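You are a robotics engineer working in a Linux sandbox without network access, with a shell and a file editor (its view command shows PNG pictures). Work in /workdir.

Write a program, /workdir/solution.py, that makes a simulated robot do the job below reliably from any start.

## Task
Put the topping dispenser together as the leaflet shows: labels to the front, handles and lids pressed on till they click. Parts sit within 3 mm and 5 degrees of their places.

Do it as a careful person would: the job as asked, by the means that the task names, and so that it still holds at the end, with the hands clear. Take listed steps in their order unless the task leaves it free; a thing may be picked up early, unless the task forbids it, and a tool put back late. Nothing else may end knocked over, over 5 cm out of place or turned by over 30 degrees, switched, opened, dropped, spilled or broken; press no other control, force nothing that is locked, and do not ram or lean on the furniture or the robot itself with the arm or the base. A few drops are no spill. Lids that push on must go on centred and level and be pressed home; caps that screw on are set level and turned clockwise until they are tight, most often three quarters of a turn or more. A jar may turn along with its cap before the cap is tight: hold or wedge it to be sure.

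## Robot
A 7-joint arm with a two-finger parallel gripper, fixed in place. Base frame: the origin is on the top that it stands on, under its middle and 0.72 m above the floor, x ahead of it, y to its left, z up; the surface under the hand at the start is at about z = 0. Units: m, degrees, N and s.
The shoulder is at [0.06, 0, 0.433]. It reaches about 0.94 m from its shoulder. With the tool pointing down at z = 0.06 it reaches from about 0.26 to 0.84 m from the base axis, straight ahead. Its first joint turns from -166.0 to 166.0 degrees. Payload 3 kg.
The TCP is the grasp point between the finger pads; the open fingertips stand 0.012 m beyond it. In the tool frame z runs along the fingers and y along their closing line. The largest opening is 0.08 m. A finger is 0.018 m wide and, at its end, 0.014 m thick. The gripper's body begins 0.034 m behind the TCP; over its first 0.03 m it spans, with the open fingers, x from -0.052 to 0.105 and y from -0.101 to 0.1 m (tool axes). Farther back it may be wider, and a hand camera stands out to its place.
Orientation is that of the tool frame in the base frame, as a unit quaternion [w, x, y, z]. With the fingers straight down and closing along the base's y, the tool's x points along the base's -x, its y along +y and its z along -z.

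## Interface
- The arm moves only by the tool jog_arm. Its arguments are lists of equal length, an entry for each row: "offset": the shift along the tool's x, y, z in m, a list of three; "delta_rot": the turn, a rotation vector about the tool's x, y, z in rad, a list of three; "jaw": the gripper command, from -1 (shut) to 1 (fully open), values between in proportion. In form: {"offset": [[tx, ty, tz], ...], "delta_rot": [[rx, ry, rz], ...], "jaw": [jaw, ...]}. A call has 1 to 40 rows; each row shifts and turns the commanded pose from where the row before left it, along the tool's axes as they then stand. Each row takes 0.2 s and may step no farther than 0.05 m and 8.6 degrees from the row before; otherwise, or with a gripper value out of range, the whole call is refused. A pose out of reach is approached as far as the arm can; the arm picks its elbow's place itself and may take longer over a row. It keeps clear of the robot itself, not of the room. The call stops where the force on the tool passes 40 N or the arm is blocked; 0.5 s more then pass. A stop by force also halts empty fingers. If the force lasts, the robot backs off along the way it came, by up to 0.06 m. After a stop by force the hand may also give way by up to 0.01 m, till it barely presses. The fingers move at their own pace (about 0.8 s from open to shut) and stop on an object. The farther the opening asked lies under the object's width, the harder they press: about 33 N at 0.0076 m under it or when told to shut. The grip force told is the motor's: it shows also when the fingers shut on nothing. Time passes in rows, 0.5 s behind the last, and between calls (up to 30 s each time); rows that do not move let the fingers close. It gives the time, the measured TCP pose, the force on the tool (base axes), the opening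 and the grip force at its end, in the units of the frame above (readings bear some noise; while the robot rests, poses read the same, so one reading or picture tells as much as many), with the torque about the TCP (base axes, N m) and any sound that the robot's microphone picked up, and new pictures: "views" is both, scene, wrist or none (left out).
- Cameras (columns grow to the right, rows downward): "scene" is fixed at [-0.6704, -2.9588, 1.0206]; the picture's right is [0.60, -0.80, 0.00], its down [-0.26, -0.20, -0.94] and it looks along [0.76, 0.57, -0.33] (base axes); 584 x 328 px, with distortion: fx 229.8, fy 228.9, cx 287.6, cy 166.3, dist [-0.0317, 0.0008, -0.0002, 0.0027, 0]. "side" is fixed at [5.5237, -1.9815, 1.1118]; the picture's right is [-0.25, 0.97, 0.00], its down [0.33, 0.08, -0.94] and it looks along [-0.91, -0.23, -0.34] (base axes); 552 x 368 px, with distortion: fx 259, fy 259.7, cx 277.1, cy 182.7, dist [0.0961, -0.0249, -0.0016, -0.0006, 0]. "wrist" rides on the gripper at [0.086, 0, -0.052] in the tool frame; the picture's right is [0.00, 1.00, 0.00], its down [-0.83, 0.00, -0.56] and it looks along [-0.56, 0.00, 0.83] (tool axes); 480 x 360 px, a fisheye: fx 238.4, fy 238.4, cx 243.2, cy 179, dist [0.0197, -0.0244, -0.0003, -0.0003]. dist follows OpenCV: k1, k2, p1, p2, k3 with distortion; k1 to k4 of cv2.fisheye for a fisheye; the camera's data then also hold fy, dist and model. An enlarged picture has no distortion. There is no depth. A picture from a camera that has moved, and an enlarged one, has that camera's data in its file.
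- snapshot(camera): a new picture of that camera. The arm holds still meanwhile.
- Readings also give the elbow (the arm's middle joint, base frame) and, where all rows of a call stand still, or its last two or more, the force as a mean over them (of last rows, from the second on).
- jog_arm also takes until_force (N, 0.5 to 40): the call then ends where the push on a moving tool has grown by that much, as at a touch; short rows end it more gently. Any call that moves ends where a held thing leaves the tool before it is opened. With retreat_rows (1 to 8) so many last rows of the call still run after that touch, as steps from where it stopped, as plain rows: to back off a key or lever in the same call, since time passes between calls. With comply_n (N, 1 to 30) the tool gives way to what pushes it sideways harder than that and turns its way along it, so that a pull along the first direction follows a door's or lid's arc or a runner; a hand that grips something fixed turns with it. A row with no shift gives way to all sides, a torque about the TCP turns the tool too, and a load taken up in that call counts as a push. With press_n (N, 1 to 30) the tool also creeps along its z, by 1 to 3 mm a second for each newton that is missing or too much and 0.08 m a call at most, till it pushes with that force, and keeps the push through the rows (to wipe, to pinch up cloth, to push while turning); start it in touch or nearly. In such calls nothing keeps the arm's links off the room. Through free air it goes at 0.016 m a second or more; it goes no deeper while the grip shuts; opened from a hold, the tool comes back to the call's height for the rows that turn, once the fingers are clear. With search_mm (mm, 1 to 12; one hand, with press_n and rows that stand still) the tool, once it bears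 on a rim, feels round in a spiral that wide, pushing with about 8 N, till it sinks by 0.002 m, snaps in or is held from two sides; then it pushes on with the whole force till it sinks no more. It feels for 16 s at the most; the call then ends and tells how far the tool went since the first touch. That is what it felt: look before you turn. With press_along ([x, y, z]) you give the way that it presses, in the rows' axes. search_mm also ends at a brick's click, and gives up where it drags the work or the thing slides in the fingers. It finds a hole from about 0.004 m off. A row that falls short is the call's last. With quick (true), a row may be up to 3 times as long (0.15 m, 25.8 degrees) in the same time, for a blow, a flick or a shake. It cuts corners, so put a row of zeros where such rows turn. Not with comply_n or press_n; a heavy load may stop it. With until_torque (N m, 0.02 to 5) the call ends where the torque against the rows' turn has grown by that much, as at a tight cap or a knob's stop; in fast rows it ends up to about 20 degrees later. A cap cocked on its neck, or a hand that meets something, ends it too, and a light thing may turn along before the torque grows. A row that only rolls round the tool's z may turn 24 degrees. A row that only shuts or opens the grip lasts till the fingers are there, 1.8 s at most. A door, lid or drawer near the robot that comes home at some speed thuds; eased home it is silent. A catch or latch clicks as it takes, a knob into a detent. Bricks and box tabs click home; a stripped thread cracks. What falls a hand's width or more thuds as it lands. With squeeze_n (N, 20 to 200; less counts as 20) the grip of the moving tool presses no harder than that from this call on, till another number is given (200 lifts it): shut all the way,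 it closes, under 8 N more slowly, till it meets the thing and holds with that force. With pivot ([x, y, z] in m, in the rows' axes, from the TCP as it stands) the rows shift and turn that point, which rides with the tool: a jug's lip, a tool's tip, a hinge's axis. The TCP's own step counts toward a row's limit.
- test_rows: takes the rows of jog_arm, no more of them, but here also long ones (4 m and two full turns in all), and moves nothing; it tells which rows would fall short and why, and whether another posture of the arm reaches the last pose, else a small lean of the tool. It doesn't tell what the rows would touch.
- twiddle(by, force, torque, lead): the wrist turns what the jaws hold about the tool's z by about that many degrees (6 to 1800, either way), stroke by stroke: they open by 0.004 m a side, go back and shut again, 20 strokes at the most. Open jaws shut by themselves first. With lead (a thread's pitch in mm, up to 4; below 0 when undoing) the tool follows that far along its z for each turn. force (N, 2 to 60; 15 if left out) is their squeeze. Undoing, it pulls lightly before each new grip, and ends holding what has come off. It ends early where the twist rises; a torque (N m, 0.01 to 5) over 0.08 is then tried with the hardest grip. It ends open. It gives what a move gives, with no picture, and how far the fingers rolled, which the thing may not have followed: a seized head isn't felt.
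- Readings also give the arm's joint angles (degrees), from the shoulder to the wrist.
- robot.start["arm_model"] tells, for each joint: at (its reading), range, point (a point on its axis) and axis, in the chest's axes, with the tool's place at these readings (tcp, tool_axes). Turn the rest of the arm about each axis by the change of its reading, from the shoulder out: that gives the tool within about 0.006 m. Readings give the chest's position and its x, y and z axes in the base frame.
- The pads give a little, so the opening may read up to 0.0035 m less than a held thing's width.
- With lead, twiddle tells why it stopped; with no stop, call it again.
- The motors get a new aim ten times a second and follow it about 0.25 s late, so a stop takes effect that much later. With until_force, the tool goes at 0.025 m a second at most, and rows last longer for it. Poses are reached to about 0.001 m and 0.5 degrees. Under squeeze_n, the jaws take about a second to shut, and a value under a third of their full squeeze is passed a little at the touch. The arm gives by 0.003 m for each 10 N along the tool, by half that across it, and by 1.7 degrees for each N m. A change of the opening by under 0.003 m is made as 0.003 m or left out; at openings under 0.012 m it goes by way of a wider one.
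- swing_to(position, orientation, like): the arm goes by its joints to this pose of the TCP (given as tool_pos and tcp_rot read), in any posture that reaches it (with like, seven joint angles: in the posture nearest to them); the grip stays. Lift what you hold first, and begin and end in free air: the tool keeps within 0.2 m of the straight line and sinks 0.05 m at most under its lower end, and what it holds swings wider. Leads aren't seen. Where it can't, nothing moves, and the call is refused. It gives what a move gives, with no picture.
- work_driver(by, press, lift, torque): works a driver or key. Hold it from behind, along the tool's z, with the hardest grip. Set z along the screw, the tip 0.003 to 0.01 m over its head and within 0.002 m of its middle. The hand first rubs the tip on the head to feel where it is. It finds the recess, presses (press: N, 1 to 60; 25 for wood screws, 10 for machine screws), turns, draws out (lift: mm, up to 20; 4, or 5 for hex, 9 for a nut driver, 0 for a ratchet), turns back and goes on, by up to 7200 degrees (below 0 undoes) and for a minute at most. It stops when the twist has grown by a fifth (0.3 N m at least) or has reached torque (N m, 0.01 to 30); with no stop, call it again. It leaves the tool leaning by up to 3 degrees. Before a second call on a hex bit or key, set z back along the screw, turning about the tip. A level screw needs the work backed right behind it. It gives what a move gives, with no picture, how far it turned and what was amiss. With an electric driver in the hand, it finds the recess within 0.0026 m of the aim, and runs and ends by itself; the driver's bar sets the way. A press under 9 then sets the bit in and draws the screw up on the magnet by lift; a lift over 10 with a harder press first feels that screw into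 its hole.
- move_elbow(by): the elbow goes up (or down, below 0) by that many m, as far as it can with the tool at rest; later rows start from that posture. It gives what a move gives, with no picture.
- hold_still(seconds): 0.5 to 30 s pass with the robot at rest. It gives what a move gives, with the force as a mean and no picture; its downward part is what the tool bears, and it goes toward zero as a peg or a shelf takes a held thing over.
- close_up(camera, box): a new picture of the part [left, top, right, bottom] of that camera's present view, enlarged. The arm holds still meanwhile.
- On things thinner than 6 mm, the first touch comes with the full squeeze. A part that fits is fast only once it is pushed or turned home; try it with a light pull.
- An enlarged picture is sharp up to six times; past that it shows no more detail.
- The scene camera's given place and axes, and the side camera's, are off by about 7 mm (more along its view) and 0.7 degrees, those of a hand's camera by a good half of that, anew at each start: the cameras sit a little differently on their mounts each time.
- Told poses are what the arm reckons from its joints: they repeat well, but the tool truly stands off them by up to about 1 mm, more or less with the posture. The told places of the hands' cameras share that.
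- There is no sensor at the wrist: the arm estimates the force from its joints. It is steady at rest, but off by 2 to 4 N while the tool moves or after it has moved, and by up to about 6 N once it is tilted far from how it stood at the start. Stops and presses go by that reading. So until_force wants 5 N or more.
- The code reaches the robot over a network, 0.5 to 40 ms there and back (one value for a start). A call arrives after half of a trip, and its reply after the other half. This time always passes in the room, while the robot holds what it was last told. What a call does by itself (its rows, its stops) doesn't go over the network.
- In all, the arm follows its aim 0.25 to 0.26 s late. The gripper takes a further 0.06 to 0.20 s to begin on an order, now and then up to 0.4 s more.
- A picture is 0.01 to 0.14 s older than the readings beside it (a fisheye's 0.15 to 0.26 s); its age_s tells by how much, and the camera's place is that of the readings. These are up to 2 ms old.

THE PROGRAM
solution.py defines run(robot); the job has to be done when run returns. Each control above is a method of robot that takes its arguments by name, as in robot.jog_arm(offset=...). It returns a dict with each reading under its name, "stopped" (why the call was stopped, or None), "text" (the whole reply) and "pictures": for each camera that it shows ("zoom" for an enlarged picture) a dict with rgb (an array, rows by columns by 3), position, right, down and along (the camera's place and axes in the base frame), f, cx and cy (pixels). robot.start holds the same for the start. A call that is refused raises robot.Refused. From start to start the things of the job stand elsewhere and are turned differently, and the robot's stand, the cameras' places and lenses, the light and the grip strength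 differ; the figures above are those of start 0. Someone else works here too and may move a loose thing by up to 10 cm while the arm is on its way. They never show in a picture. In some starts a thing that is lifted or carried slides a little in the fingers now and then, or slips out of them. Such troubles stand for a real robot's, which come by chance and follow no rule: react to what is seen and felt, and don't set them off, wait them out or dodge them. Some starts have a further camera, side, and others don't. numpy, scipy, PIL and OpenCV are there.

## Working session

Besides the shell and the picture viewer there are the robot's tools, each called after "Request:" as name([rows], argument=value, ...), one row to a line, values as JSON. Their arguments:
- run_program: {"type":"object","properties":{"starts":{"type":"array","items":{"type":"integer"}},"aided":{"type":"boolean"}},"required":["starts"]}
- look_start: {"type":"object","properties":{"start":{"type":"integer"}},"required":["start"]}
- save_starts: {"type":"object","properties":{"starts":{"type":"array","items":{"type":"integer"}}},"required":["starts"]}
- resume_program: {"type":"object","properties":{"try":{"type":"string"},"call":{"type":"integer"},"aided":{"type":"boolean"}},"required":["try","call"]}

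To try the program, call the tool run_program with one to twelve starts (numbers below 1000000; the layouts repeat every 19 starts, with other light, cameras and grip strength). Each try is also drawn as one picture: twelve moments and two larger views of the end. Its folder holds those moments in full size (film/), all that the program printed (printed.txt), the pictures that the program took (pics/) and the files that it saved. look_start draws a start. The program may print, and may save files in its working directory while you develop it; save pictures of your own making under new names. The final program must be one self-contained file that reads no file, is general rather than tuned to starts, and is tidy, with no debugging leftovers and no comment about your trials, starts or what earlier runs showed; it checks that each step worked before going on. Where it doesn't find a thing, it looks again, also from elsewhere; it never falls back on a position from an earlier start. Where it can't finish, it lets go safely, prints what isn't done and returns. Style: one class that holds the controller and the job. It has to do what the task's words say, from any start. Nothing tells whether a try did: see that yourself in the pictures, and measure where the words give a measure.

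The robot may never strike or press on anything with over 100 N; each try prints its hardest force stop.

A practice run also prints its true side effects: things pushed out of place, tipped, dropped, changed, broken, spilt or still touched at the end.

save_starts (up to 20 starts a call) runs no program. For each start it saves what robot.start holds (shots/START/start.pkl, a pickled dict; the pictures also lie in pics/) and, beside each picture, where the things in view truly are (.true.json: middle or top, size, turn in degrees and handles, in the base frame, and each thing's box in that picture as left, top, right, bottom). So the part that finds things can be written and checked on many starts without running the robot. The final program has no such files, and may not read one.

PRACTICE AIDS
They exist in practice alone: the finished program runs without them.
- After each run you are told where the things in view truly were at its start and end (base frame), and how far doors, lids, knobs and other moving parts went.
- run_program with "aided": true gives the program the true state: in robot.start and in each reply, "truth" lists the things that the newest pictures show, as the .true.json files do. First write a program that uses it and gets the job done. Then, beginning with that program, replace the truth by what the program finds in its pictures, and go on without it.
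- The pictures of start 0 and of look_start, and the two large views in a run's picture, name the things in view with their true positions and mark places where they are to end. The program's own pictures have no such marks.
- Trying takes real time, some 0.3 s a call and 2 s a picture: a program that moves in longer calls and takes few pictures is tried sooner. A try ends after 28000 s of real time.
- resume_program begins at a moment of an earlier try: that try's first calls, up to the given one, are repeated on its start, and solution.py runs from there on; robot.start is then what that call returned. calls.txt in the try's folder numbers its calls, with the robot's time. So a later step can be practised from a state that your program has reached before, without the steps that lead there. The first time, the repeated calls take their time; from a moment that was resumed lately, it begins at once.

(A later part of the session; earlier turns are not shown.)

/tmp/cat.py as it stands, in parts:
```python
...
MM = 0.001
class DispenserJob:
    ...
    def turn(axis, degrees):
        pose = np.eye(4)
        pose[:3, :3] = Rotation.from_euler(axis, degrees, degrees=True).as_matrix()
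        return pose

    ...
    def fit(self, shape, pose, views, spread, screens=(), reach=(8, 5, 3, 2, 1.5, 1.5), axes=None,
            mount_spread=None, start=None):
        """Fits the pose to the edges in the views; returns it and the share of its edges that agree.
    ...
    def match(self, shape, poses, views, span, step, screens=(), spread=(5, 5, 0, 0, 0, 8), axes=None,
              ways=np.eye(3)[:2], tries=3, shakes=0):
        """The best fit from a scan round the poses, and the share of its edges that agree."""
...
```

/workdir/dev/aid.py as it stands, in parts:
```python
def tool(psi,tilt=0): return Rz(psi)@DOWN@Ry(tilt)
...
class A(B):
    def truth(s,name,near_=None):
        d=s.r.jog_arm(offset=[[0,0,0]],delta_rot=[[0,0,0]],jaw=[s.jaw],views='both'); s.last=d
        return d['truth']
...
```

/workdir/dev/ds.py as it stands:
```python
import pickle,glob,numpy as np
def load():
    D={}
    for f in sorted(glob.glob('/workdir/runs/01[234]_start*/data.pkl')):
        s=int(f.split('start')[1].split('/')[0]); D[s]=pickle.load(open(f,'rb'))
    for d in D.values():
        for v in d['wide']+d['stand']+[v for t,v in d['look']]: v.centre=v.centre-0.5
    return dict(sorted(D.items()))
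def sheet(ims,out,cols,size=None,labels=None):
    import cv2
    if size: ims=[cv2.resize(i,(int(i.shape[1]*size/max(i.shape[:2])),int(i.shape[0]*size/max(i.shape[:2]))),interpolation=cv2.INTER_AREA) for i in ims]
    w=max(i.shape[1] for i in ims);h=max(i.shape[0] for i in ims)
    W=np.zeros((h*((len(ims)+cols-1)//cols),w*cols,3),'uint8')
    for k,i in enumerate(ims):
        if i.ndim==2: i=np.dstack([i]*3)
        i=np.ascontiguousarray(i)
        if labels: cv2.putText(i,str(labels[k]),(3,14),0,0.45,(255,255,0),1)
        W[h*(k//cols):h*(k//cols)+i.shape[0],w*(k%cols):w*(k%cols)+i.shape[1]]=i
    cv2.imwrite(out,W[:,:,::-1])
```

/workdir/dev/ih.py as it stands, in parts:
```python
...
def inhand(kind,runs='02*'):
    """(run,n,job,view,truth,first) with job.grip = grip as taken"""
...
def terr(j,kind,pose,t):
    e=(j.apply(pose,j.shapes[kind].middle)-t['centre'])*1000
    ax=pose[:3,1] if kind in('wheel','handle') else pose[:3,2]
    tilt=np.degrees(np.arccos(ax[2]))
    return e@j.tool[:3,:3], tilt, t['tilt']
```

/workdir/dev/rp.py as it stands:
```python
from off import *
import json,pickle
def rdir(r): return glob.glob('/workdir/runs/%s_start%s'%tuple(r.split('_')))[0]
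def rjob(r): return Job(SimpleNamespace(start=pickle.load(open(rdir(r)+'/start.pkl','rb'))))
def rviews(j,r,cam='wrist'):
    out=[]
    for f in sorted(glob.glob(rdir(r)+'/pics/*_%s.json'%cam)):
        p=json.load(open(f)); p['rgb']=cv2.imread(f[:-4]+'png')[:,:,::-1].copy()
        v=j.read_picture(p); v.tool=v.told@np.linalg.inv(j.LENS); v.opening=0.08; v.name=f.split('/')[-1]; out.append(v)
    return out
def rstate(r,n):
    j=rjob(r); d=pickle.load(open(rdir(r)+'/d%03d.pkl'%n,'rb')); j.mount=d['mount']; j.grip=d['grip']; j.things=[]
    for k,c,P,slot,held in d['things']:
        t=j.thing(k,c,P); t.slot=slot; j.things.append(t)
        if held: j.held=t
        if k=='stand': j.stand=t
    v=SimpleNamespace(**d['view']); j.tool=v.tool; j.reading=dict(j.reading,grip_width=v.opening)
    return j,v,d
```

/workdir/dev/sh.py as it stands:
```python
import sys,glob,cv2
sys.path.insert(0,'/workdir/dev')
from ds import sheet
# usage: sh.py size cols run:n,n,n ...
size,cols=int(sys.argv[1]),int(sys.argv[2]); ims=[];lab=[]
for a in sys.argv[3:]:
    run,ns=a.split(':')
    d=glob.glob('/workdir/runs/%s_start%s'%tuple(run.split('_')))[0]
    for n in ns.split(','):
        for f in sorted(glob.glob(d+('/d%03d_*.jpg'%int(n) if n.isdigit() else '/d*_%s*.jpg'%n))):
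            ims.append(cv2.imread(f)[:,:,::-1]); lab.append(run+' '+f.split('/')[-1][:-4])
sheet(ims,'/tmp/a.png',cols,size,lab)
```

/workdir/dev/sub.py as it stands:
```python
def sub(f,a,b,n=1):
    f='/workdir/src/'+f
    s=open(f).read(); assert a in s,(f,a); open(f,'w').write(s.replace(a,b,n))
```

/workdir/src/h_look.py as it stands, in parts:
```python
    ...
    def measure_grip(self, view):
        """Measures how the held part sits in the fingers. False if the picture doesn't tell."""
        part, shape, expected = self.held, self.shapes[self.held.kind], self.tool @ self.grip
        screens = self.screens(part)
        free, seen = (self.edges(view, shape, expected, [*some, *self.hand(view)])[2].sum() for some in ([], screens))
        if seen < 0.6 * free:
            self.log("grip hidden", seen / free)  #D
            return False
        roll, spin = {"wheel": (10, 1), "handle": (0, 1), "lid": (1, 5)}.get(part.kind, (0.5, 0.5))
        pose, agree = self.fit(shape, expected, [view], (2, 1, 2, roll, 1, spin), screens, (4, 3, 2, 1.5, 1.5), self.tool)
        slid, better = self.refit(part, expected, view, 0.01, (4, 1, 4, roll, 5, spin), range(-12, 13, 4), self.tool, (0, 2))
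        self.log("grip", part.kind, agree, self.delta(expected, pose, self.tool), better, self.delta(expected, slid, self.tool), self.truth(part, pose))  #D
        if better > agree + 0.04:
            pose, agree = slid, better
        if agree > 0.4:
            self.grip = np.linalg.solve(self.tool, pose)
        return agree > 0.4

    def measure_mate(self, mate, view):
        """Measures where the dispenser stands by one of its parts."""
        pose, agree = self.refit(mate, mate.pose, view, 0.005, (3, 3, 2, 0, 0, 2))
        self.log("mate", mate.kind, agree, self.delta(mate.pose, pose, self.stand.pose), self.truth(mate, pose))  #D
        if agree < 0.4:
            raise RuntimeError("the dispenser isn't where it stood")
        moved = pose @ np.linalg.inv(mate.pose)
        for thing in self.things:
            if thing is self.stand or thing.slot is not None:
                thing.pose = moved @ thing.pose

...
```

```bash
cd /workdir && sed -n 236,410p runs/020_start9/log.txt | grep -v " pic " | cut -c6-210
```

```text
 747 PLAN lid 1 lid fit 0 26.08 [0.358 48.40 0.262 93.29 0 0]
 753 swing off [25.00 -3.00 0 145.00 -0 38.00 38.00] (37.10 -2.80 -12.40 145.10 -1.30 37.80 38.40)
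 756 swing off [-9.00 1.00 0 141.00 0 38.00 23.00] (18.60 0.5 -27.50 141.20 0.2 38.40 23.20)
 758 look lid 0.866 [1.10 -0.3 -1.20 0 0 0.2] T[1.40 0.6 -1.90] y-0.2 t0
 763   * None stopped in row 19: the force on the tool changed by as much as was asked; the commanded po [-1.38 -1.25 3.76]
 763 ERROR lid 1 the hand can't get down to the lid
 766 PLAN lid 1 lid fit 0 26.08 [0.358 48.40 0.262 18.29 0 0]
 774 look lid 0.896 [-0.4 1.30 0.4 0 0 -0.1] T[1.00 1.90 -1.50] y0.7 t0
 779   * None stopped in row 17: the force on the tool changed by as much as was asked; the commanded po [-0.9 1.10 1.80]
 779 ERROR lid 1 the hand can't get down to the lid
 782 PLAN lid 1 lid fit 0 26.08 [0.358 48.40 0.262 153.29 0 -0]
 789 look lid 0.83 [0.6 -0.9 -0.2 0 0 -0.2] T[1.60 1.00 -1.70] y-0.6 t0
 795   * None stopped in row 18: the force on the tool changed by as much as was asked; the commanded po [-0.3 -0.2 4.10]
 795 ERROR lid 1 the hand can't get down to the lid
 798 PLAN lid 1 lid fit 0 26.08 [0.358 48.40 0.262 123.29 0 0]
 805 look lid 0.869 [1.30 -0.9 -0.3 0 0 0.1] T[1.90 0.1 -2.00] y0.5 t0
 809   * None stopped in row 18: the force on the tool passed its limit at 40 N (the readings are from a [1.90 -0.2 0.7]
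 809 ERROR lid 1 the hand can't get down to the lid
 813 PLAN lid 1 lid fit 0 26.08 [0.358 48.40 0.262 153.29 0 -0]
 820 look lid 0.849 [-0.8 -0.1 0.7 0 0 -0.1] T[1.20 0 -1.30] y0.4 t0
 830 look lid 0.736 [1.70 -0.7 0.7 0 0 -0.5] T[0.9 0.4 -0.6] y-0.1 t0
 832 width 0.017 [-0.31 1.33 14.79]
 844 grip lid 0.441 [-0.6 -0.5 0.2 -0.1 0 -0.1] 0.644 [3.70 0.4 -0.6 -1.90 11.00 1.10] T[0.7 1.10 -0.4] y-0.0 t0
 844 mate hopper 0.736 [-0.4 2.10 0.4 0 0 0.7] T[-0 0.7 -0.8] y0.4 t0
 850 grip lid 0.628 [-0.1 -0.2 0.1 -0.7 0.5 -0.5] 0.599 [1.50 0.2 0.2 -1.60 4.20 -0.2] T[2.00 0.9 -0.3] y-0.2 t11
 850 mate hopper 0.844 [-0.2 -0.4 0.2 0 0 -0.1] T[-0.4 0.9 -0.7] y0.3 t0
 858   * None stopped in row 5: the force on the tool changed by as much as was asked; the commanded pos [-0.5 -0.3 1.10]
 858 push 5.51 [0.1 0.8 5.50 0.1 0.3 0.1] [-0.5 -0.3 1.10] T[1.40 0.9 0.2] y-0.6 t11 rel[49.80 2.10 257.00] 90
 860 grip lid 0.451 [-0.3 -0.1 0.2 -0.1 -0.1 -0] 0.613 [0.3 0 0.7 -0.1 0.3 -0] T[1.40 1.50 -0.1] y-0.6 t11
 860 mate hopper 0.84 [0.1 -0.1 -0.2 0 0 0.7] T[-0.5 0.8 -0.9] y-0.0 t0
 868   * None stopped in row 5: the force on the tool changed by as much as was asked; the commanded pos [1.30 1.60 1.20]
 868 push 5.12 [-0.3 0.3 5.10 0.3 0.3 -0.1] [1.30 1.60 1.20] T[1.80 1.10 -0.4] y-1.1 t12 rel[49.60 1.10 257.00] 91
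 871 grip lid 0.634 [0.4 0.2 -0.5 0.1 0.1 -0] 0.633 [0.4 0.2 -0.5 0.1 0.1 -0] T[2.70 0.9 -0.7] y-0.2 t12
 871 mate hopper 0.831 [-0.3 0.2 0.1 0 0 -0.2] T[-0.3 1.00 -0.8] y-0.2 t0
 878   * None stopped in row 5: the force on the tool changed by as much as was asked; the commanded pos [-1.00 -1.10 1.70]
 878 push 5.51 [-0.7 0.3 5.50 0.2 0 0.1] [-1.00 -1.10 1.70] T[1.80 0.8 0.1] y-0.2 t12 rel[48.60 1.20 257.00] 90
 881 grip lid 0.62 [-0.3 -0 0.1 0.1 -0 0] 0.594 [1.20 0.3 0.2 -0.7 3.70 0.3] T[2.30 1.10 0.1] y-0.2 t12
 881 mate hopper 0.849 [-0.2 0 0.1 0 0 0] T[-0.3 1.30 -0.7] y-0.2 t0
 888   * None stopped in row 5: the force on the tool changed by as much as was asked; the commanded pos [0.7 -0.1 0.7]
 888 push 5.19 [-0.9 -0.2 5.20 0.2 0.1 -0] [0.7 -0.1 0.7] T[2.30 1.20 -0.1] y-0.2 t12 rel[48.50 0.3 257.00] 90
 892 ERROR lid 1 the lid doesn't go in
 904 grip lid 0.553 [0.3 0.7 -0.1 -0.2 -0.2 0.1] 0.702 [-4.50 -0.6 0.9 1.90 -9.70 -0.6] T[-0.1 3.20 0.5] y-0.4 t0
 909   * None stopped in row 12: the force on the tool changed by as much as was asked; the commanded po [0.1 0.4 1.80]
 909 put lid [-0.7 0.4 0.3 -0.3 0.1 0.4] [0.1 0.4 1.80]
 914 PLAN lid 1 lid fit 0 26.08 [0.36 48.32 0.263 4.50 -0 0]
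 925 look lid 0.867 [-1.10 1.50 -2.20 0 -0 -0.5] T[-0.5 0.8 -2.40] y0.3 t0
 936 ERROR lid 1 the hand can't get down to the lid
 940 PLAN lid 1 lid fit 0 26.08 [0.36 48.32 0.263 64.50 -0 0]
 946 look lid 0.908 [-1.00 0.4 0.7 -0 0 0.3] T[0.6 2.10 -1.70] y-0.4 t0
 951   * None stopped in row 18: the force on the tool changed by as much as was asked; the commanded po [-1.43 0.58 8.47]
 951 ERROR lid 1 the hand can't get down to the lid
 954 PLAN lid 1 lid fit 10 31.46 [0.36 48.32 0.264 34.50 0 10.00]
 965 look lid 0.87 [1.50 -1.40 0.6 0 -0 -0] T[1.10 0.7 -1.00] y-0.4 t0
 970   * None stopped in row 19: the force on the tool changed by as much as was asked; the commanded po [-0.31 0.08 5.62]
 970 ERROR lid 1 the hand can't get down to the lid
 974 PLAN lid 1 lid fit 10 31.86 [0.36 48.32 0.264 -40.50 0 10.00]
 987 look lid 0.861 [-0 0.6 0.4 0 0 0.1] T[0.1 1.50 -1.20] y0.4 t0
 996 look lid 0.797 [0.4 0.4 0.9 0 0 0.1] T[-0.5 1.80 -0.2] y0.5 t0
 998 width 0.017 [1.52 0.06 13.46]
1008 grip lid 0.866 [0.5 0.2 0.4 -0.1 -0.6 -0.3] 0.867 [0.5 0.2 0.4 -0.1 -0.6 -0.3] T[0.2 1.00 -0.9] y-0.1 t0
1008 mate hopper 0.842 [0.6 0 -0.3 0 0 0.1] T[-0.2 0.7 -1.00] y-0.1 t0
1014 grip lid 0.857 [-0.1 -0 -0.3 0.1 0 0] 0.854 [-0.1 -0 -0.3 0.1 0 0] T[-0 1.10 -0.3] y0.4 t1
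1014 mate hopper 0.841 [-0.1 0 0.2 0 0 0.1] T[-0.2 0.9 -0.8] y-0.1 t0
1021   * None stopped in row 4: the force on the tool changed by as much as was asked; the commanded pos [-0.1 -0.2 1.80]
1021 push 7.55 [-0.7 0.5 7.60 0.1 0.2 -0.2] [-0.1 -0.2 1.80] T[0.2 0.6 0.1] y-4.2 t0 rel[48.90 3.20 259.00] 94
1024 grip lid 0.414 [-0.5 0.1 0.3 0.4 0.3 -0.3] 0.68 [-2.60 1.20 3.80 0.5 -0.1 -4.60] T[0.6 1.00 -0.2] y-3.9 t0
1024 mate hopper 0.86 [0.3 -0.4 -0.1 0 0 0.3] T[0.4 0.6 -0.9] y0.2 t0
1031   * None stopped in row 6: the force on the tool changed by as much as was asked; the commanded pos [1.00 0.7 2.30]
1031 push 2.81 [0.1 0.8 2.80 0 0.1 -0] [1.00 0.7 2.30] T[2.20 1.60 -3.80] y0.2 t2 rel[50.60 1.00 258.00] 90
1036 press [0.01 0.61 4.18]
1037 press [-0.88 -0.44 9.19]
1038 press [-1.31 0.97 11.80]
1040 press [-1.35 1.38 14.39]
1041 press [-2.85 0.35 20.01]
1042 press [-2.80 -1.14 22.83]
1044 press [-3.68 -1.64 28.91]
1045 press [-4.38 -2.74 31.55]
1046 press [-5.88 -1.09 31.54]
1048 press [-6.55 -1.27 34.28]
1049 press [-7.00 -1.76 36.96]
1050   * None stopped in row 2: the force on the tool passed its limit at 40 N (the readings are from af [0.9 0.1 4.20]
1050 press [0.9 0.1 4.20]
1053 grip lid 0.478 [0.9 -0 -1.00 0.8 -1.20 0.9] 0.605 [-4.80 0.1 -3.30 3.00 -4.10 2.10] T[0.4 1.80 -3.10] y-1.7 t7
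1053 mate hopper 0.804 [-0.3 0.4 0 0 0 0.1] T[-0.2 0.9 -0.9] y0.3 t0
1060   * None stopped in row 5: the force on the tool changed by as much as was asked; the commanded pos [-0.9 2.20 1.70]
1060 push 5.82 [-0 0.8 5.80 0.3 -0.1 -0.1] [-0.9 2.20 1.70] T[5.70 3.00 -2.70] y-2.8 t10 rel[51.20 -2.10 260.00] 93
1063 grip lid 0.642 [-0.1 0 0.3 0.1 0.1 -0.2] 0.639 [-2.90 1.00 3.30 -1.50 0.3 -1.80] T[5.60 2.70 -3.20] y-3.2 t11
1063 mate hopper 0.811 [0.2 -0.3 -0.2 0 0 0.1] T[0.6 0.6 -1.10] y0.4 t0
1070   * None stopped in row 5: the force on the tool changed by as much as was asked; the commanded pos [0.5 0.7 2.30]
1070 push 5.33 [-0.1 0.4 5.30 0.4 0 -0.1] [0.5 0.7 2.30] T[6.10 2.80 -2.40] y-2.7 t10 rel[51.10 -3.10 259.00] 93
1074 ERROR lid 1 the lid doesn't go in
1084 grip lid 0.39 [-1.30 -0.6 1.90 -0.4 -0.5 -2.30] 0.62 [-2.00 0.5 5.90 -1.80 6.60 -5.30] T[-6.90 0.5 -3.00] y-2.8 t4
1089 put lid [0.2 -0.6 -1.10 -0.1 0.2 -0.1] [0.37 -1.64 2.13]
1093 PLAN lid 1 lid fit 0 27.33 [0.36 48.26 0.262 95.11 0 -0]
1101 look lid 0.766 [8.40 1.90 -0.6 0 -0 0.5] T[0.1 1.20 -0.8] y0.3 t0
1112 look lid 0.778 [-0.7 -0 0.3 0 -0 0.5] T[-0.6 1.20 -0.5] y-0.2 t0
1113   * None stopped in row 1: the force on the tool passed its limit at 40 N (the readings are from af [-3.29 -2.81 13.23]
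1113 width 0.0173 [-3.29 -2.81 13.23]
1122 grip lid 0.375 [-0.4 -0.4 0.2 0.7 0.2 -0.3] 0.509 [0 -0.4 0.1 2.40 5.70 -2.30] T[0.1 0.7 -0.2] y-5.3 t0
1122 mate hopper 0.888 [0.1 0.3 0.5 0 0 -0.2] T[-0.1 0.6 -0.6] y0.2 t0
1128 grip lid 0.501 [0 -0 0 -0.1 -0.5 -0.4] 0.643 [-1.20 -0.1 0.6 -0.7 -4.40 -1.70] T[-0.7 0.5 0.6] y-3.3 t6
1128 mate hopper 0.872 [-0.1 0.2 -0.1 0 0 -0] T[0.1 0.7 -0.6] y0.2 t0
1136   * None stopped in row 5: the force on the tool changed by as much as was asked; the commanded pos [-0.4 0 2.10]
1136 push 5.54 [0 0.5 5.50 -0.1 0 -0] [-0.4 0 2.10] T[-0.4 0.7 -0.7] y-1.9 t2 rel[50.10 4.10 258.00] -178
1139 grip lid 0.657 [-0.3 -0.4 0.1 -0.4 0 0.1] 0.613 [-2.00 0.5 0.7 -0.8 -2.00 -1.40] T[-0.8 1.10 -0.5] y-2.0 t2
1139 mate hopper 0.886 [-0.2 -0.2 -0.1 0 0 0.4] T[0.9 0.9 -0.8] y0.5 t0
1147   * None stopped in row 7: the force on the tool changed by as much as was asked; the commanded pos [-0.7 1.20 2.80]
1147 push 1.22 [-0.2 -0.2 1.20 0.5 0.4 -0] [-0.7 1.20 2.80] T[-1.20 1.20 -0.2] y-1.5 t1 rel[50.10 4.10 253.00] -178
1148 press [-1.18 0.04 6.75]
1149 press [-1.72 -0.44 10.80]
1150 press [-2.93 -0.77 13.33]
1152 press [-3.77 -2.05 18.70]
1153   * snap None [-1.81 -1.56 18.95]
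1153 press [-1.81 -1.56 18.95]
1158 seated lid 0.831 1228.78 [-1.50 -2.50 -2.80 -0.8 -0.4 1.10] T[0.9 0.9 -0.4] y-0.5 t0 rel[49.80 2.10 252.00] -179
1158 PLAN lid 0 lid fit 30 42.37 [0.431 58.52 0.266 160.00 -0 30.00]
1167 look lid 0.816 [0.3 1.10 -2.00 0 -0 -0.1] T[1.40 1.90 -3.10] y-0.5 t0
1173   * None stopped in row 18: the force on the tool changed by as much as was asked; the commanded po [0.6 0.3 2.30]
1173 ERROR lid 0 the hand can't get down to the lid
1176 PLAN lid 0 lid fit 30 42.45 [0.431 58.52 0.266 160.00 0 30.00]
1183 look lid 0.868 [0.2 -1.60 1.80 -0 0 0.1] T[0.6 0.3 -1.30] y-0.3 t0
1194 look lid 0.768 [1.30 -0.3 0.4 -0 0 0.5] T[0.9 0 -0.9] y0.2 t0
1196 width 0.017 [0.21 0.88 12.29]
1207 grip lid 0.791 [-0.9 -0.5 0.6 0.5 -0.4 -0.3] 0.698 [-0.7 -0.1 3.10 -1.60 6.80 -1.40] T[0.5 1.20 -1.00] y0.3 t0
1207 mate hopper 0.936 [0.1 1.50 0.4 0 0 -1.50] T[0.6 0.9 -0.4] y-0.0 t0
1212 grip lid 0.817 [0.2 -0.3 0.3 0.1 0 0] 0.759 [-0.6 -0.3 0.7 -0.7 0.2 -0.6] T[0.4 1.10 -1.20] y-0.0 t1
1212 mate hopper 0.924 [-0.1 0.3 1.20 0 0 -0.2] T[0.9 1.10 0.8] y-0.3 t0
1220   * None stopped in row 8: the force on the tool changed by as much as was asked; the commanded pos [-1.87 -0.95 6.35]
1220 push -1.76 [0.1 -0.1 -1.80 -0 -0.1 0.3] [-1.87 -0.95 6.35] T[0.8 0.9 -1.60] y0.0 t1 rel[-50.10 3.00 253.00] 89
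1222 press [-0.51 -1.21 11.41]
1223   * snap None [-0.12 -2.38 12.37]
1223 press [-0.12 -2.38 12.37]
1228 seated lid 0.799 1170.96 [0.3 -0.1 -1.50 0.2 -0 0.2] T[0.9 2.10 1.10] y-0.3 t0 rel[-49.10 2.90 252.00] 89
```

```bash
cd /workdir && grep -n "pic" runs/020_start9/log.txt | awk '$3>=830 && $3<=1130' | awk '{printf "%s:%s ", $3,$NF}'; ls runs/020_start9/d0[5-9]*lid* | tr '\n' ' '; grep -h "width 0.01[678]\|can't get down" runs/020_start{3,12,13}/log.txt runs/019*/log.txt| cut -c1-150
```

```text
830:70 844:71 runs/020_start9/d065_take_lid.jpg runs/020_start9/d066_take_lid.jpg runs/020_start9/d067_take_lid.jpg runs/020_start9/d068_take_lid.jpg runs/020_start9/d069_take_lid.jpg runs/020_start9/d070_take_lid.jpg runs/020_start9/d071_align_lid.jpg runs/020_start9/d072_align_lid.jpg runs/020_start9/d073_align_lid.jpg runs/020_start9/d074_align_lid.jpg runs/020_start9/d075_align_lid.jpg runs/020_start9/d076_put_lid.jpg runs/020_start9/d077_take_lid.jpg runs/020_start9/d078_take_lid.jpg runs/020_start9/d079_take_lid.jpg runs/020_start9/d080_take_lid.jpg runs/020_start9/d081_take_lid.jpg runs/020_start9/d082_align_lid.jpg runs/020_start9/d083_align_lid.jpg runs/020_start9/d084_align_lid.jpg runs/020_start9/d085_align_lid.jpg runs/020_start9/d086_align_lid.jpg runs/020_start9/d087_put_lid.jpg runs/020_start9/d088_take_lid.jpg runs/020_start9/d089_take_lid.jpg runs/020_start9/d090_align_lid.jpg runs/020_start9/d091_align_lid.jpg runs/020_start9/d092_align_lid.jpg runs/020_start9/d093_seated_lid.jpg runs/020_start9/d094_take_lid.jpg runs/020_start9/d095_take_lid.jpg runs/020_start9/d096_take_lid.jpg runs/020_start9/d097_align_lid.jpg runs/020_start9/d098_align_lid.jpg runs/020_start9/d099_seated_lid.jpg  875  692 ERROR lid 0 the hand can't get down to the lid
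 899  719 width 0.0167 [-0.53 -0.25 8.71]
 960  770 width 0.0167 [-1.24 0.57 1.37]
 876  725 width 0.0172 [-2.19 2.23 17.28]
 950  778 width 0.0172 [1.04 2.50 2.65]
 873  724 ERROR lid 0 the hand can't get down to the lid
 896  749 width 0.0168 [-1.49 -0.27 5.67]
 974  807 width 0.017 [-1.17 -0.38 10.52]
 566  626 width 0.0167 [1.18 1.58 -1.88]
 627  686 width 0.0169 [-0.18 1.61 1.07]
```

```bash
cd /workdir && python3 dev/sh.py 480 3 020_9:70,71,72,82,83,84,85,90,91
```

```text
(no output)
```

View /tmp/a.png

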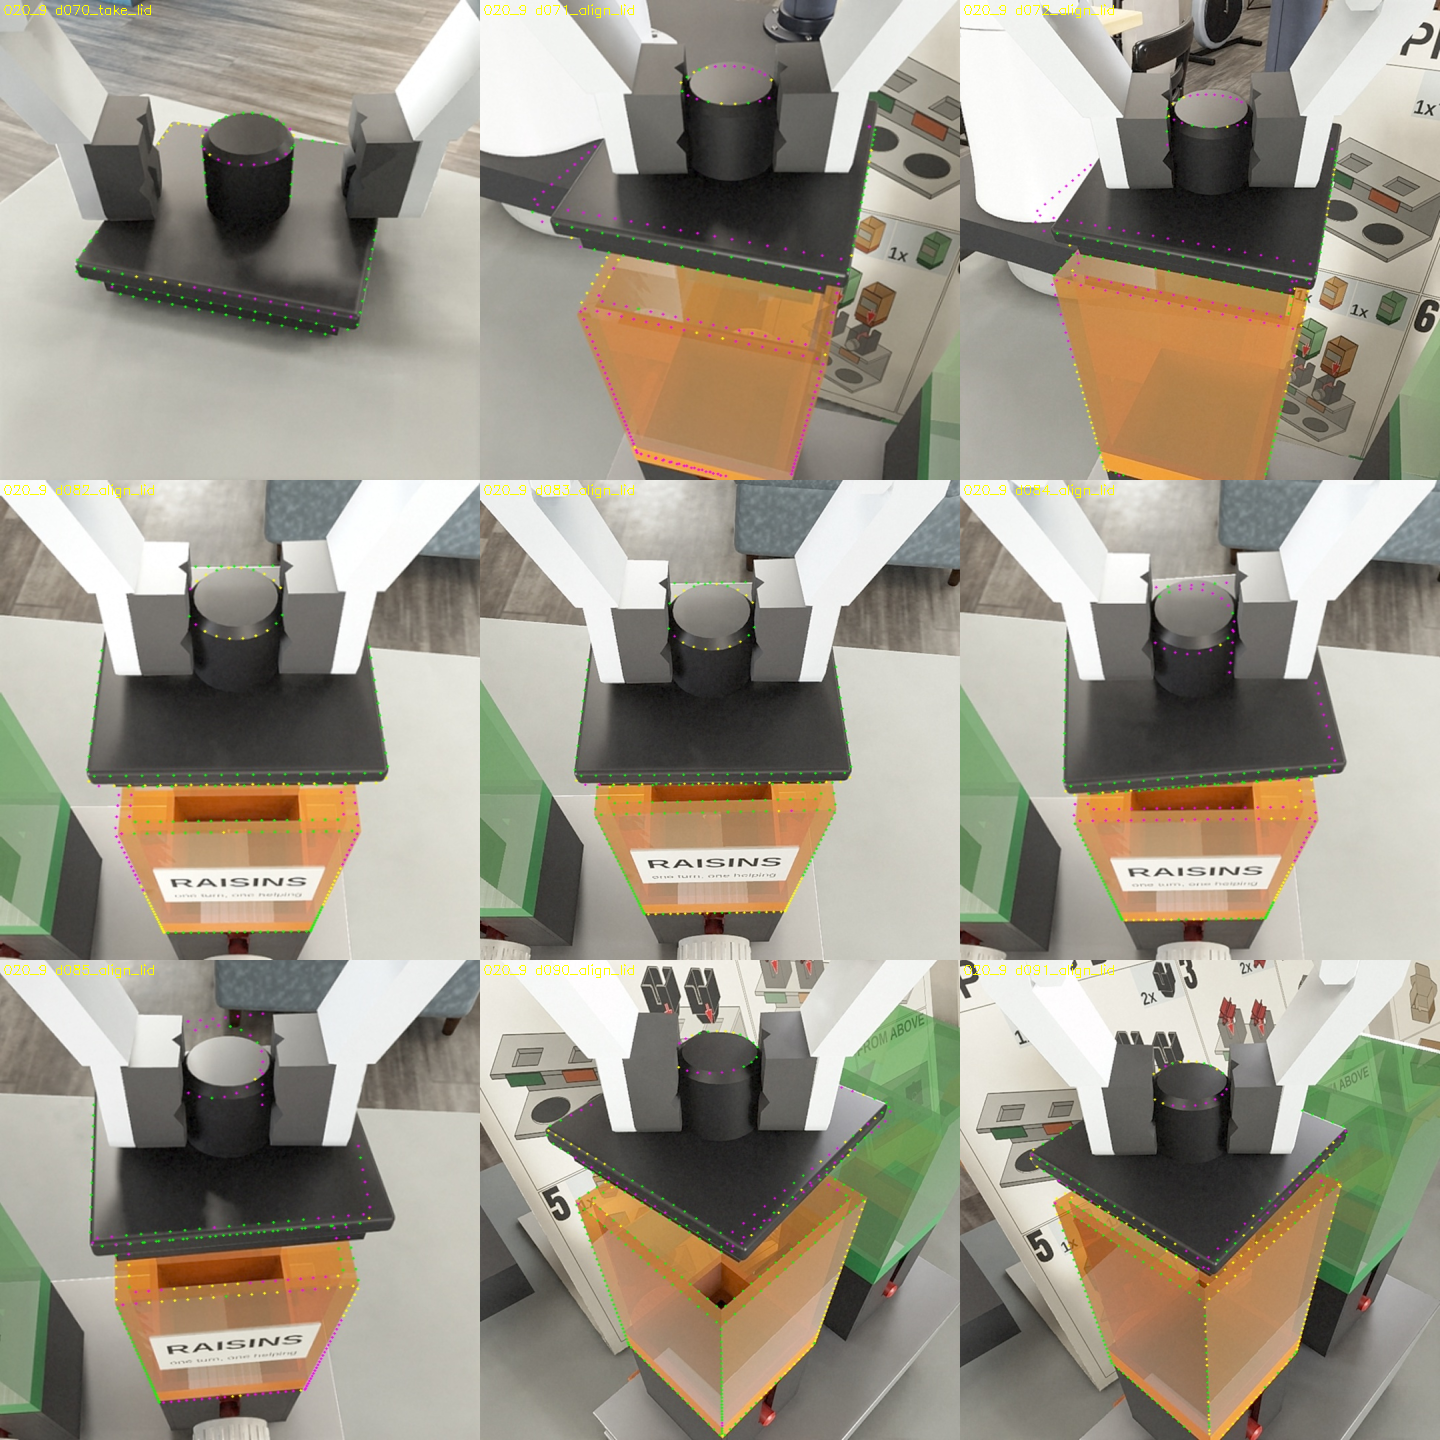

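```bash
cd /workdir && cat > dev/t26.py <<'E'
# true in-hand offsets relative to the grip as taken
from ih import *
for kind in sys.argv[1:]:
    last=None
    for r,n,j,v,t,cnt in inhand(kind,'0[12][09]*'):
        P=j.tool@j.grip
        e,tilt,tt=terr(j,kind,P,t)
        yaw=np.degrees(np.arctan2(P[1,0],P[0,0])); per={'chute':180,'lid':90,'handle':180}.get(kind,360)
        ey=(yaw-t['yaw']+per/2)%per-per/2
        if np.abs(e).max()>2.5 or abs(tilt-tt)>2.5 or abs(ey)>2.5: print(kind,r,n,cnt,-e.round(1),'tilt %.0f %s'%(tilt,tt),'yaw %.1f'%ey)
E
python3 dev/t26.py lid chute hopper wheel handle
```

```text
lid 020_12 69 2 [ 2.5 -0.3 -1.9] tilt 1 1 yaw 0.5
lid 020_9 84 3 [ 0.1 -0.5 -0.1] tilt 0 0 yaw -4.8
lid 020_9 85 4 [-0.5 -0.3 -0.4] tilt 1 7 yaw -6.1
lid 020_9 86 5 [-0.2  0.2 -1. ] tilt 6 11 yaw -7.2
lid 020_9 87 6 [-0.6  0.8  0.9] tilt 0 4 yaw -8.7
lid 020_9 90 1 [ 0.9  0.8 -0.7] tilt 0 0 yaw -5.5
lid 020_9 91 2 [0.8 0.4 0.1] tilt 6 6 yaw -5.7
lid 020_9 92 3 [ 0.5  0.2 -0.4] tilt 2 2 yaw -5.6
chute 020_0 63 1 [-5.1 -0.3 -3.2] tilt 0 0 yaw -0.1
chute 020_0 64 2 [-4.7 -0.1 -2.4] tilt 0 0 yaw 0.0
chute 020_0 77 1 [-10.6  -0.5   2.7] tilt 0 1 yaw -0.7
chute 020_0 78 2 [-10.7  -1.1   2.2] tilt 1 1 yaw -0.5
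hopper 020_6 13 1 [-0.9  0.8 -1.7] tilt 0 0 yaw -179.8
hopper 020_9 53 1 [-0.1 -0.6 -0.9] tilt 0 0 yaw 90.0
wheel 020_1 23 1 [-2.  -0.1  5. ] tilt 90 83 yaw 0.1
wheel 020_1 24 2 [-1.6  0.1  5.1] tilt 80 93 yaw 0.3
wheel 020_1 25 3 [ 1.6  0.7 -4.4] tilt 80 109 yaw -1.4
wheel 020_1 26 4 [ 1.5 -0.1 -4.6] tilt 80 109 yaw -1.5
wheel 020_1 27 5 [ 1.9 -0.6 -5.3] tilt 96 94 yaw 0.1
wheel 020_1 28 6 [ 2.   0.1 -4.6] tilt 90 100 yaw -1.1
wheel 020_1 31 1 [-0.9  0.2  1.5] tilt 90 86 yaw 0.7
wheel 020_1 32 2 [-1.   0.9  2.7] tilt 87 88 yaw 0.5
wheel 020_1 33 3 [0.6 0.5 0.1] tilt 85 95 yaw -0.8
wheel 020_1 36 6 [-0.9 -0.5  2.1] tilt 90 87 yaw 0.7
wheel 020_1 39 1 [ 0.3 -0.   1.9] tilt 90 87 yaw 0.2
wheel 020_1 40 2 [ 0.3 -0.2  2.9] tilt 88 88 yaw 0.1
wheel 020_1 41 3 [  5.5  -0.4 -11.8] tilt 87 113 yaw -1.2
wheel 020_1 42 4 [  5.9  -0.6 -16.7] tilt 87 120 yaw -2.1
wheel 020_1 43 5 [  6.7  -0.6 -16.5] tilt 87 121 yaw -1.3
wheel 020_1 44 6 [  6.4  -1.4 -17.3] tilt 90 120 yaw -3.7
wheel 020_1 49 1 [-0.8  0.6  2.3] tilt 90 86 yaw -0.4
wheel 020_1 50 2 [-1.8 -0.   3. ] tilt 87 88 yaw -0.1
wheel 020_1 51 3 [-0.1  0.1 -0.1] tilt 85 95 yaw -0.8
wheel 020_1 52 4 [ 0.6  0.7 -2.2] tilt 90 94 yaw 0.3
wheel 020_1 54 6 [ 0.8 -0.4 -2.9] tilt 90 95 yaw -0.7
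wheel 020_1 57 1 [-2.2 -0.   6.6] tilt 90 81 yaw -1.1
wheel 020_1 58 2 [-2.  -0.9  6.3] tilt 82 88 yaw -0.3
wheel 020_1 59 3 [ 2.6 -0.5 -7.2] tilt 82 111 yaw -1.5
wheel 020_1 60 4 [ 2.4 -0.5 -7.1] tilt 82 111 yaw -1.5
wheel 020_1 61 5 [ 2.5  0.2 -6.8] tilt 82 111 yaw -1.5
wheel 020_1 62 6 [ 3.1 -0.6 -7.4] tilt 90 103 yaw -1.0
wheel 020_1 69 3 [ 1.4  1.  -8.5] tilt 91 103 yaw 28.4
wheel 020_1 70 4 [  2.5   0.6 -12. ] tilt 105 93 yaw 7.5
wheel 020_1 71 5 [  2.7   0.1 -11.5] tilt 108 90 yaw 1.5
wheel 020_1 72 6 [ 2.1 -0.4 -9.8] tilt 90 105 yaw 20.3
wheel 020_1 75 1 [-0.2  0.9  0.8] tilt 90 87 yaw -8.2
wheel 020_1 76 2 [0.2 0.2 1. ] tilt 88 89 yaw -2.6
wheel 020_1 77 3 [ 0.5  0.5 -2.2] tilt 87 96 yaw 13.8
wheel 020_1 78 4 [ 1.   0.1 -3.1] tilt 93 91 yaw 3.0
wheel 020_1 79 5 [ 0.9  1.  -2.9] tilt 93 92 yaw 3.3
wheel 020_1 80 6 [ 0.8 -0.3 -1.9] tilt 90 93 yaw 4.4
wheel 020_1 83 1 [-0.8  0.6  1.8] tilt 90 87 yaw -8.1
wheel 020_1 84 2 [-1.3  0.4  1.9] tilt 88 89 yaw -2.6
wheel 020_1 85 3 [ 1.3  0.6 -2.3] tilt 87 97 yaw 15.0
wheel 020_1 86 4 [ 1.7  0.5 -5.5] tilt 93 96 yaw 13.2
wheel 020_1 87 5 [ 2.5  0.6 -6.2] tilt 98 93 yaw 6.7
wheel 020_1 88 6 [ 2.1  0.8 -6.7] tilt 90 101 yaw 14.3
wheel 020_1 93 3 [ 1.8  0.7 -5.3] tilt 90 98 yaw 19.3
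wheel 020_1 94 4 [ 1.7  1.2 -6.6] tilt 98 92 yaw 6.1
wheel 020_1 95 5 [ 2.   0.4 -7.2] tilt 98 93 yaw 7.8
wheel 020_1 96 6 [ 2.8  0.1 -7.7] tilt 90 101 yaw 15.6
wheel 020_1 100 2 [ 0.3  0.  -0.7] tilt 89 91 yaw 2.9
wheel 020_1 101 3 [ 0.9 -0.3 -3.9] tilt 89 96 yaw 14.4
wheel 020_1 102 4 [ 1.6 -0.2 -7. ] tilt 94 97 yaw 15.7
wheel 020_1 103 5 [ 1.4 -0.3 -7.8] tilt 100 91 yaw 1.3
wheel 020_1 104 6 [  2.4  -0.1 -10.2] tilt 90 106 yaw 20.0
wheel 020_3 31 1 [-14.4  -0.2  -2.5] tilt 90 90 yaw 180.0
wheel 020_6 28 3 [  0.5  -0.2 -22.4] tilt 91 124 yaw -15.4
wheel 020_6 29 4 [ -2.3  -0.3 -28.3] tilt 90 133 yaw -25.4
wheel 020_6 30 5 [ -2.7   0.1 -29.5] tilt 90 135 yaw -28.0
wheel 020_6 31 6 [ -3.6   0.  -30.3] tilt 90 145 yaw -31.3
wheel 020_6 36 3 [ -1.   -0.4 -27.8] tilt 91 128 yaw -42.3
wheel 020_6 37 4 [ -1.2  -0.6 -28.9] tilt 91 128 yaw -42.4
wheel 020_6 38 5 [ -1.5  -0.3 -28.3] tilt 90 129 yaw -43.6
wheel 020_6 39 6 [ -3.2   0.3 -29.6] tilt 90 137 yaw -56.3
wheel 020_6 44 1 [ 0.1  0.5 -1. ] tilt 90 90 yaw 86.8
wheel 020_6 45 2 [-0.1  0.7 -0.4] tilt 91 89 yaw -69.5
wheel 020_6 46 3 [ -1.4   0.9 -28. ] tilt 90 127 yaw 64.4
wheel 020_6 47 4 [ -1.4   0.5 -28.2] tilt 90 128 yaw 64.8
wheel 020_6 48 5 [ -0.9   1.  -28. ] tilt 90 128 yaw 64.8
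wheel 020_6 49 6 [ -2.6   0.3 -28.5] tilt 90 135 yaw 41.3
wheel 020_6 54 1 [-1.4 -0.5  0.2] tilt 90 86 yaw 179.1
wheel 020_6 55 2 [-0.1 -0.2 -0.5] tilt 86 91 yaw 178.9
wheel 020_6 56 3 [  1.7  -0.5 -22.8] tilt 86 122 yaw 168.3
wheel 020_6 57 4 [ -0.3   0.2 -28.8] tilt 87 129 yaw 163.8
wheel 020_6 58 5 [ -0.9  -0.8 -31. ] tilt 87 133 yaw 158.1
wheel 020_6 59 6 [ -1.6  -1.3 -32.2] tilt 90 140 yaw 156.1
wheel 020_6 62 1 [-1.4  0.9  0.5] tilt 90 90 yaw -179.2
wheel 020_6 63 2 [-1.5  0.1  0.4] tilt 89 90 yaw -179.8
wheel 020_7 40 3 [ 2.1 -0.2 -8.2] tilt 91 102 yaw -2.0
wheel 020_7 41 4 [ -0.   -0.7 -22.2] tilt 104 110 yaw -12.2
wheel 020_7 42 5 [  0.1  -0.4 -23.2] tilt 103 111 yaw -13.2
wheel 020_7 43 6 [  1.2  -0.  -19.6] tilt 90 123 yaw -20.4
wheel 020_7 54 2 [ 1.9  0.3 -7.7] tilt 90 102 yaw -13.2
wheel 020_7 55 3 [ -0.1   0.3 -25. ] tilt 103 116 yaw -29.9
wheel 020_7 56 4 [ -0.1   0.3 -25.4] tilt 103 116 yaw -29.9
wheel 020_7 57 5 [ -0.7  -0.  -25.5] tilt 103 117 yaw -30.8
wheel 020_7 58 6 [ -0.9  -0.1 -26. ] tilt 90 136 yaw -53.0
wheel 020_7 61 1 [-1.6  0.1  2. ] tilt 90 87 yaw 3.0
wheel 020_7 62 2 [ 0.1 -0.2 -4. ] tilt 87 100 yaw -10.6
wheel 020_7 63 3 [  0.1   0.4 -22.3] tilt 96 117 yaw -28.1
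wheel 020_7 64 4 [  0.2   0.3 -23. ] tilt 96 117 yaw -29.3
wheel 020_7 65 5 [ -0.4   0.  -22.9] tilt 96 117 yaw -29.3
wheel 020_7 66 6 [ -0.   -0.5 -22.7] tilt 90 126 yaw -44.1
wheel 020_7 73 3 [  1.9  -0.3 -18.8] tilt 87 120 yaw -10.6
wheel 020_7 74 4 [  1.4  -0.2 -18.3] tilt 90 120 yaw -7.9
handle 019_10 29 1 [-0.1 -0.9 -0.9] tilt 108 72 yaw 14.5
handle 019_10 33 2 [-0.9  0.4 -0.2] tilt 87 93 yaw 0.4
handle 019_10 36 1 [ 0.4  0.1 -0. ] tilt 108 72 yaw 15.2
handle 019_12 31 1 [ 0.4 -0.2 -0.7] tilt 108 72 yaw 1.5
handle 019_12 34 1 [-1.7 -1.  -0.6] tilt 90 87 yaw 0.8
handle 019_12 35 2 [-1.2 -0.6 -0.4] tilt 87 90 yaw -0.7
handle 019_12 38 1 [-0.1 -0.8 -1.2] tilt 108 72 yaw 78.2
handle 019_12 42 2 [-0.7 -0.3 -0.8] tilt 88 91 yaw 0.8
handle 020_12 38 1 [ 0.4 -1.3 -0.3] tilt 108 71 yaw 1.9
handle 020_12 46 1 [ 0.2 -0.6 -1.2] tilt 108 72 yaw -66.3
handle 020_13 36 1 [-0.4 -0.4 -0.6] tilt 108 72 yaw 87.1
handle 020_13 44 1 [-0.8 -0.5  0.7] tilt 108 72 yaw 25.1
handle 020_13 47 1 [-0.8 -0.5  0.2] tilt 90 87 yaw 1.1
handle 020_13 48 2 [-0.8 -0.8  0. ] tilt 87 90 yaw 0.1
handle 020_2 45 1 [-0.7  0.6 -0.1] tilt 108 72 yaw -45.6
handle 020_2 48 1 [-1.7  0.4  0.6] tilt 90 87 yaw -81.2
handle 020_2 51 1 [-2.1 -0.2  0.6] tilt 90 87 yaw 85.9
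handle 020_2 54 1 [-1.3 -0.1  0.5] tilt 90 87 yaw -89.3
handle 020_2 57 1 [-1.9 -0.1  0.8] tilt 90 86 yaw 89.3
handle 020_2 60 1 [-0.9  0.   0.8] tilt 90 87 yaw 86.6
handle 020_2 63 1 [-1.9  0.7  0.1] tilt 90 87 yaw -84.4
handle 020_2 66 1 [-1.  -0.3  0.2] tilt 90 87 yaw 78.1
handle 020_2 69 1 [-2.  -0.5  0.9] tilt 90 87 yaw 87.4
handle 020_2 72 1 [-1.5 -0.8  0.9] tilt 90 87 yaw -86.6
handle 020_2 75 1 [-1.3 -0.6  0.6] tilt 90 87 yaw -88.1
handle 020_2 78 1 [-0.7 -0.5 -0. ] tilt 109 71 yaw 21.5
handle 020_3 42 1 [-0.7 -0.  -0.1] tilt 108 72 yaw -20.2
handle 020_3 45 1 [-2.9 -0.6  0.3] tilt 90 87 yaw -0.5
handle 020_3 46 2 [-2.9 -0.5  0.2] tilt 86 91 yaw 0.6
handle 020_3 50 1 [-0.5  0.8 -0.6] tilt 108 72 yaw 48.9
handle 020_6 75 1 [-1.5  0.6  0.5] tilt 108 72 yaw -35.3
handle 020_6 78 1 [-0.5  0.9 -0.2] tilt 90 88 yaw -5.6
handle 020_6 90 1 [-1.6  0.9 -0.1] tilt 90 89 yaw -2.9
handle 020_6 93 1 [-1.9 -0.3 -0. ] tilt 108 72 yaw -27.3
handle 020_6 96 1 [-1.2 -0.  -0.6] tilt 90 87 yaw 74.0
handle 020_6 99 1 [-1.4 -0.1 -0.3] tilt 90 87 yaw 89.7
handle 020_6 102 1 [-1.4  0.2 -0.2] tilt 90 87 yaw 86.1
handle 020_6 105 1 [-0.4 -1.3 -0.2] tilt 90 87 yaw 88.7
handle 020_6 108 1 [-0.5  1.9 -0.6] tilt 90 88 yaw 49.3
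handle 020_9 45 1 [-0.5  0.7 -0.2] tilt 108 72 yaw -33.8
```

```bash
cd /workdir && cat dev/t24.py && python3 - <<'E'
import sys; sys.path.insert(0,'dev')
from sub import sub
s=open('src/h_look.py').read()
a=s.index('        roll, spin = {"wheel"'); b=s.index('    def measure_mate(')
s=s[:a]+'''        axis = self.PARTS[part.kind].twins[0]
        along, across = expected[:3, "xyz".index(axis)], self.tool[:3, 1]
        pivot = self.tool.copy()
        pivot[:3, :3] = Rotation.from_matrix(np.column_stack([np.cross(across, along), across, along])).as_matrix()
        spins = {"lid": range(-12, 13, 3), "wheel": range(-30, 30, 10)}.get(part.kind, (0,))
        spread = (3, 0.5, 3, 0.2, 4, {"lid": 4, "wheel": 8, "handle": 0}.get(part.kind, 0.2))
        poses = [pivot @ self.turn("y", pitch) @ np.linalg.solve(pivot, expected) @ self.turn(axis, spin)
                 for pitch in range(-12, 13, 3) for spin in spins]
        pose, agree = self.fit(shape, expected, [view], spread, screens, (4, 3, 2, 1.5, 1.5), pivot)
        slid, better = self.match(shape, poses, [view], 0.008, 0.7 * MM, screens, spread, pivot, pivot[:3, [0, 2]].T, 5, 6)
        self.log("grip", part.kind, agree, self.delta(expected, pose, self.tool), better, self.delta(expected, slid, self.tool), self.truth(part, pose))  #D
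        if better > agree + 0.04:
            pose, agree = slid, better
        if agree > 0.4:
            self.grip = np.linalg.solve(self.tool, pose)
        self.last_agree = agree  #D
        return agree > 0.4

'''+s[b:]
open('src/h_look.py','w').write(s)
E
cat > dev/t27.py <<'E'
from ih import *
for kind in sys.argv[1:]:
    E=[]
    for r,n,j,v,t,cnt in inhand(kind,'0[12][09]*'):
        if r=='020_0' or (kind=='wheel' and cnt>2): continue
        t0=time.time(); j.last_agree=0; j.measure_grip(v)
        P=j.tool@j.grip
        e,tilt,tt=terr(j,kind,P,t)
        yaw=np.degrees(np.arctan2(P[1,0],P[0,0])); per={'chute':180,'lid':90,'handle':180,'hopper':90}.get(kind,360)
        if kind in('wheel','handle'):
            yaw=np.degrees(np.arctan2(P[1,1],P[0,1]))-90; tilt=abs(90-tilt); tt=abs(90-tt)
        ey=(yaw-t['yaw']+per/2)%per-per/2
        if kind=='handle': ey=0
        E.append([*e,tilt-tt,ey,j.last_agree,time.time()-t0])
        if np.abs(e).max()>2 or abs(tilt-tt)>1.5 or abs(ey)>1.5 or j.last_agree<0.6: print(kind,r,n,cnt,e.round(1),'tilt %.0f %s'%(tilt,tt),'yaw %.1f'%ey,'%.2f'%j.last_agree)
    E=np.array(E); print(kind,len(E),'median',np.median(E,0),'mad',np.median(np.abs(E-np.median(E,0)),0))
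E
python3 dev/t27.py lid & python3 dev/t27.py handle > /tmp/h.txt; wait; cat /tmp/h.txt
```

```text
from ih import *
Job.delta=lambda *a,**k:0; Job.truth=lambda *a,**k:0
kind=sys.argv[1]
for r,n,j,v,t,cnt in inhand(kind):
    if cnt>1: continue
    e0=terr(j,kind,j.tool@j.grip,t); ok=j.measure_grip(v); e=terr(j,kind,j.tool@j.grip,t)
    print(r,n,'nom',e0[0].round(1),'%.0f'%e0[1],'true',e0[2],'| fit',ok,e[0].round(1),'%.0f'%e[1])Traceback (most recent call last):
  File "/workdir/dev/t27.py", line 6, in <module>
    t0=time.time(); j.last_agree=0; j.measure_grip(v)
                                    ~~~~~~~~~~~~~~^^^
  File "/tmp/cat.py", line 1101, in measure_grip
    self.log("grip", part.kind, agree, self.delta(expected, pose, self.tool), better, self.delta(expected, slid, self.tool), self.truth(part, pose))  #D
                                       ^^^^^^^^^^
AttributeError: 'DispenserJob' object has no attribute 'delta'
Traceback (most recent call last):
  File "/workdir/dev/t27.py", line 6, in <module>
    t0=time.time(); j.last_agree=0; j.measure_grip(v)
                                    ~~~~~~~~~~~~~~^^^
  File "/tmp/cat.py", line 1101, in measure_grip
    self.log("grip", part.kind, agree, self.delta(expected, pose, self.tool), better, self.delta(expected, slid, self.tool), self.truth(part, pose))  #D
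                                       ^^^^^^^^^^
AttributeError: 'DispenserJob' object has no attribute 'delta'
```

```bash
cd /workdir && echo "Job.delta=lambda *a,**k:0; Job.truth=lambda *a,**k:0; Job.show=lambda *a,**k:0" >> dev/off.py; export OMP_NUM_THREADS=1 OPENBLAS_NUM_THREADS=1; python3 dev/t27.py lid & python3 dev/t27.py handle > /tmp/h.txt; wait; cat /tmp/h.txt
```

```text
lid 020_13 75 1 [-1.4 -0.5  1.7] tilt 2 0 yaw -0.4 0.79
lid 020_13 76 2 [-2.  -0.2  1.2] tilt 0 2 yaw -0.5 0.72
lid 020_13 77 3 [-1.2  0.4  1.1] tilt 0 2 yaw -0.6 0.71
lid 020_9 71 1 [ 2.7 -0.1 -3.7] tilt 12 0 yaw 1.8 0.56
lid 020_9 72 2 [ 4.2  0.7 -6.3] tilt 23 11 yaw 2.6 0.59
lid 020_9 73 3 [ 4.3  0.1 -6.2] tilt 24 11 yaw 2.5 0.60
lid 020_9 74 4 [ 3.1  0.5 -4.2] tilt 24 12 yaw 2.9 0.60
lid 020_9 75 5 [-4.3  0.6  2.7] tilt 23 12 yaw 3.3 0.55
lid 020_9 85 4 [-0.8  0.3  0.5] tilt 5 7 yaw -0.1 0.76
lid 020_9 87 6 [-4.2 -0.7 -0.6] tilt 2 4 yaw 0.3 0.68
lid 020_9 97 1 [-0.3 -0.5  2.1] tilt 2 0 yaw 1.6 0.62
lid 020_9 98 2 [ 0.6 -0.7  1.3] tilt 4 1 yaw 0.3 0.73
lid 37 median [-0.84 -0.12  0.81  0.27  0.25  0.73  0.74] mad [0.52 0.42 0.44 0.92 0.3  0.05 0.02]
handle 019_10 36 1 [-0.8  0.6  0.3] tilt 15 18 yaw 0.0 0.75
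handle 020_13 44 1 [-2.5  0.   1.9] tilt 26 18 yaw 0.0 0.56
handle 020_3 54 2 [1.7 1.  1.5] tilt 1 0 yaw 0.0 0.00
handle 020_6 78 1 [ 1.1 -0.5 -0.1] tilt 2 2 yaw 0.0 0.58
handle 020_6 96 1 [ 0.9 -0.5  0.6] tilt 3 3 yaw 0.0 0.60
handle 020_6 102 1 [ 1.8 -0.6 -0.1] tilt 3 3 yaw 0.0 0.55
handle 020_9 41 2 [ 0.2 -0.6  1.1] tilt 1 0 yaw 0.0 0.00
handle 60 median [0.82 0.05 0.35 0.1  0.   0.76 0.3 ] mad [0.43 0.34 0.39 0.33 0.   0.07 0.02]
```

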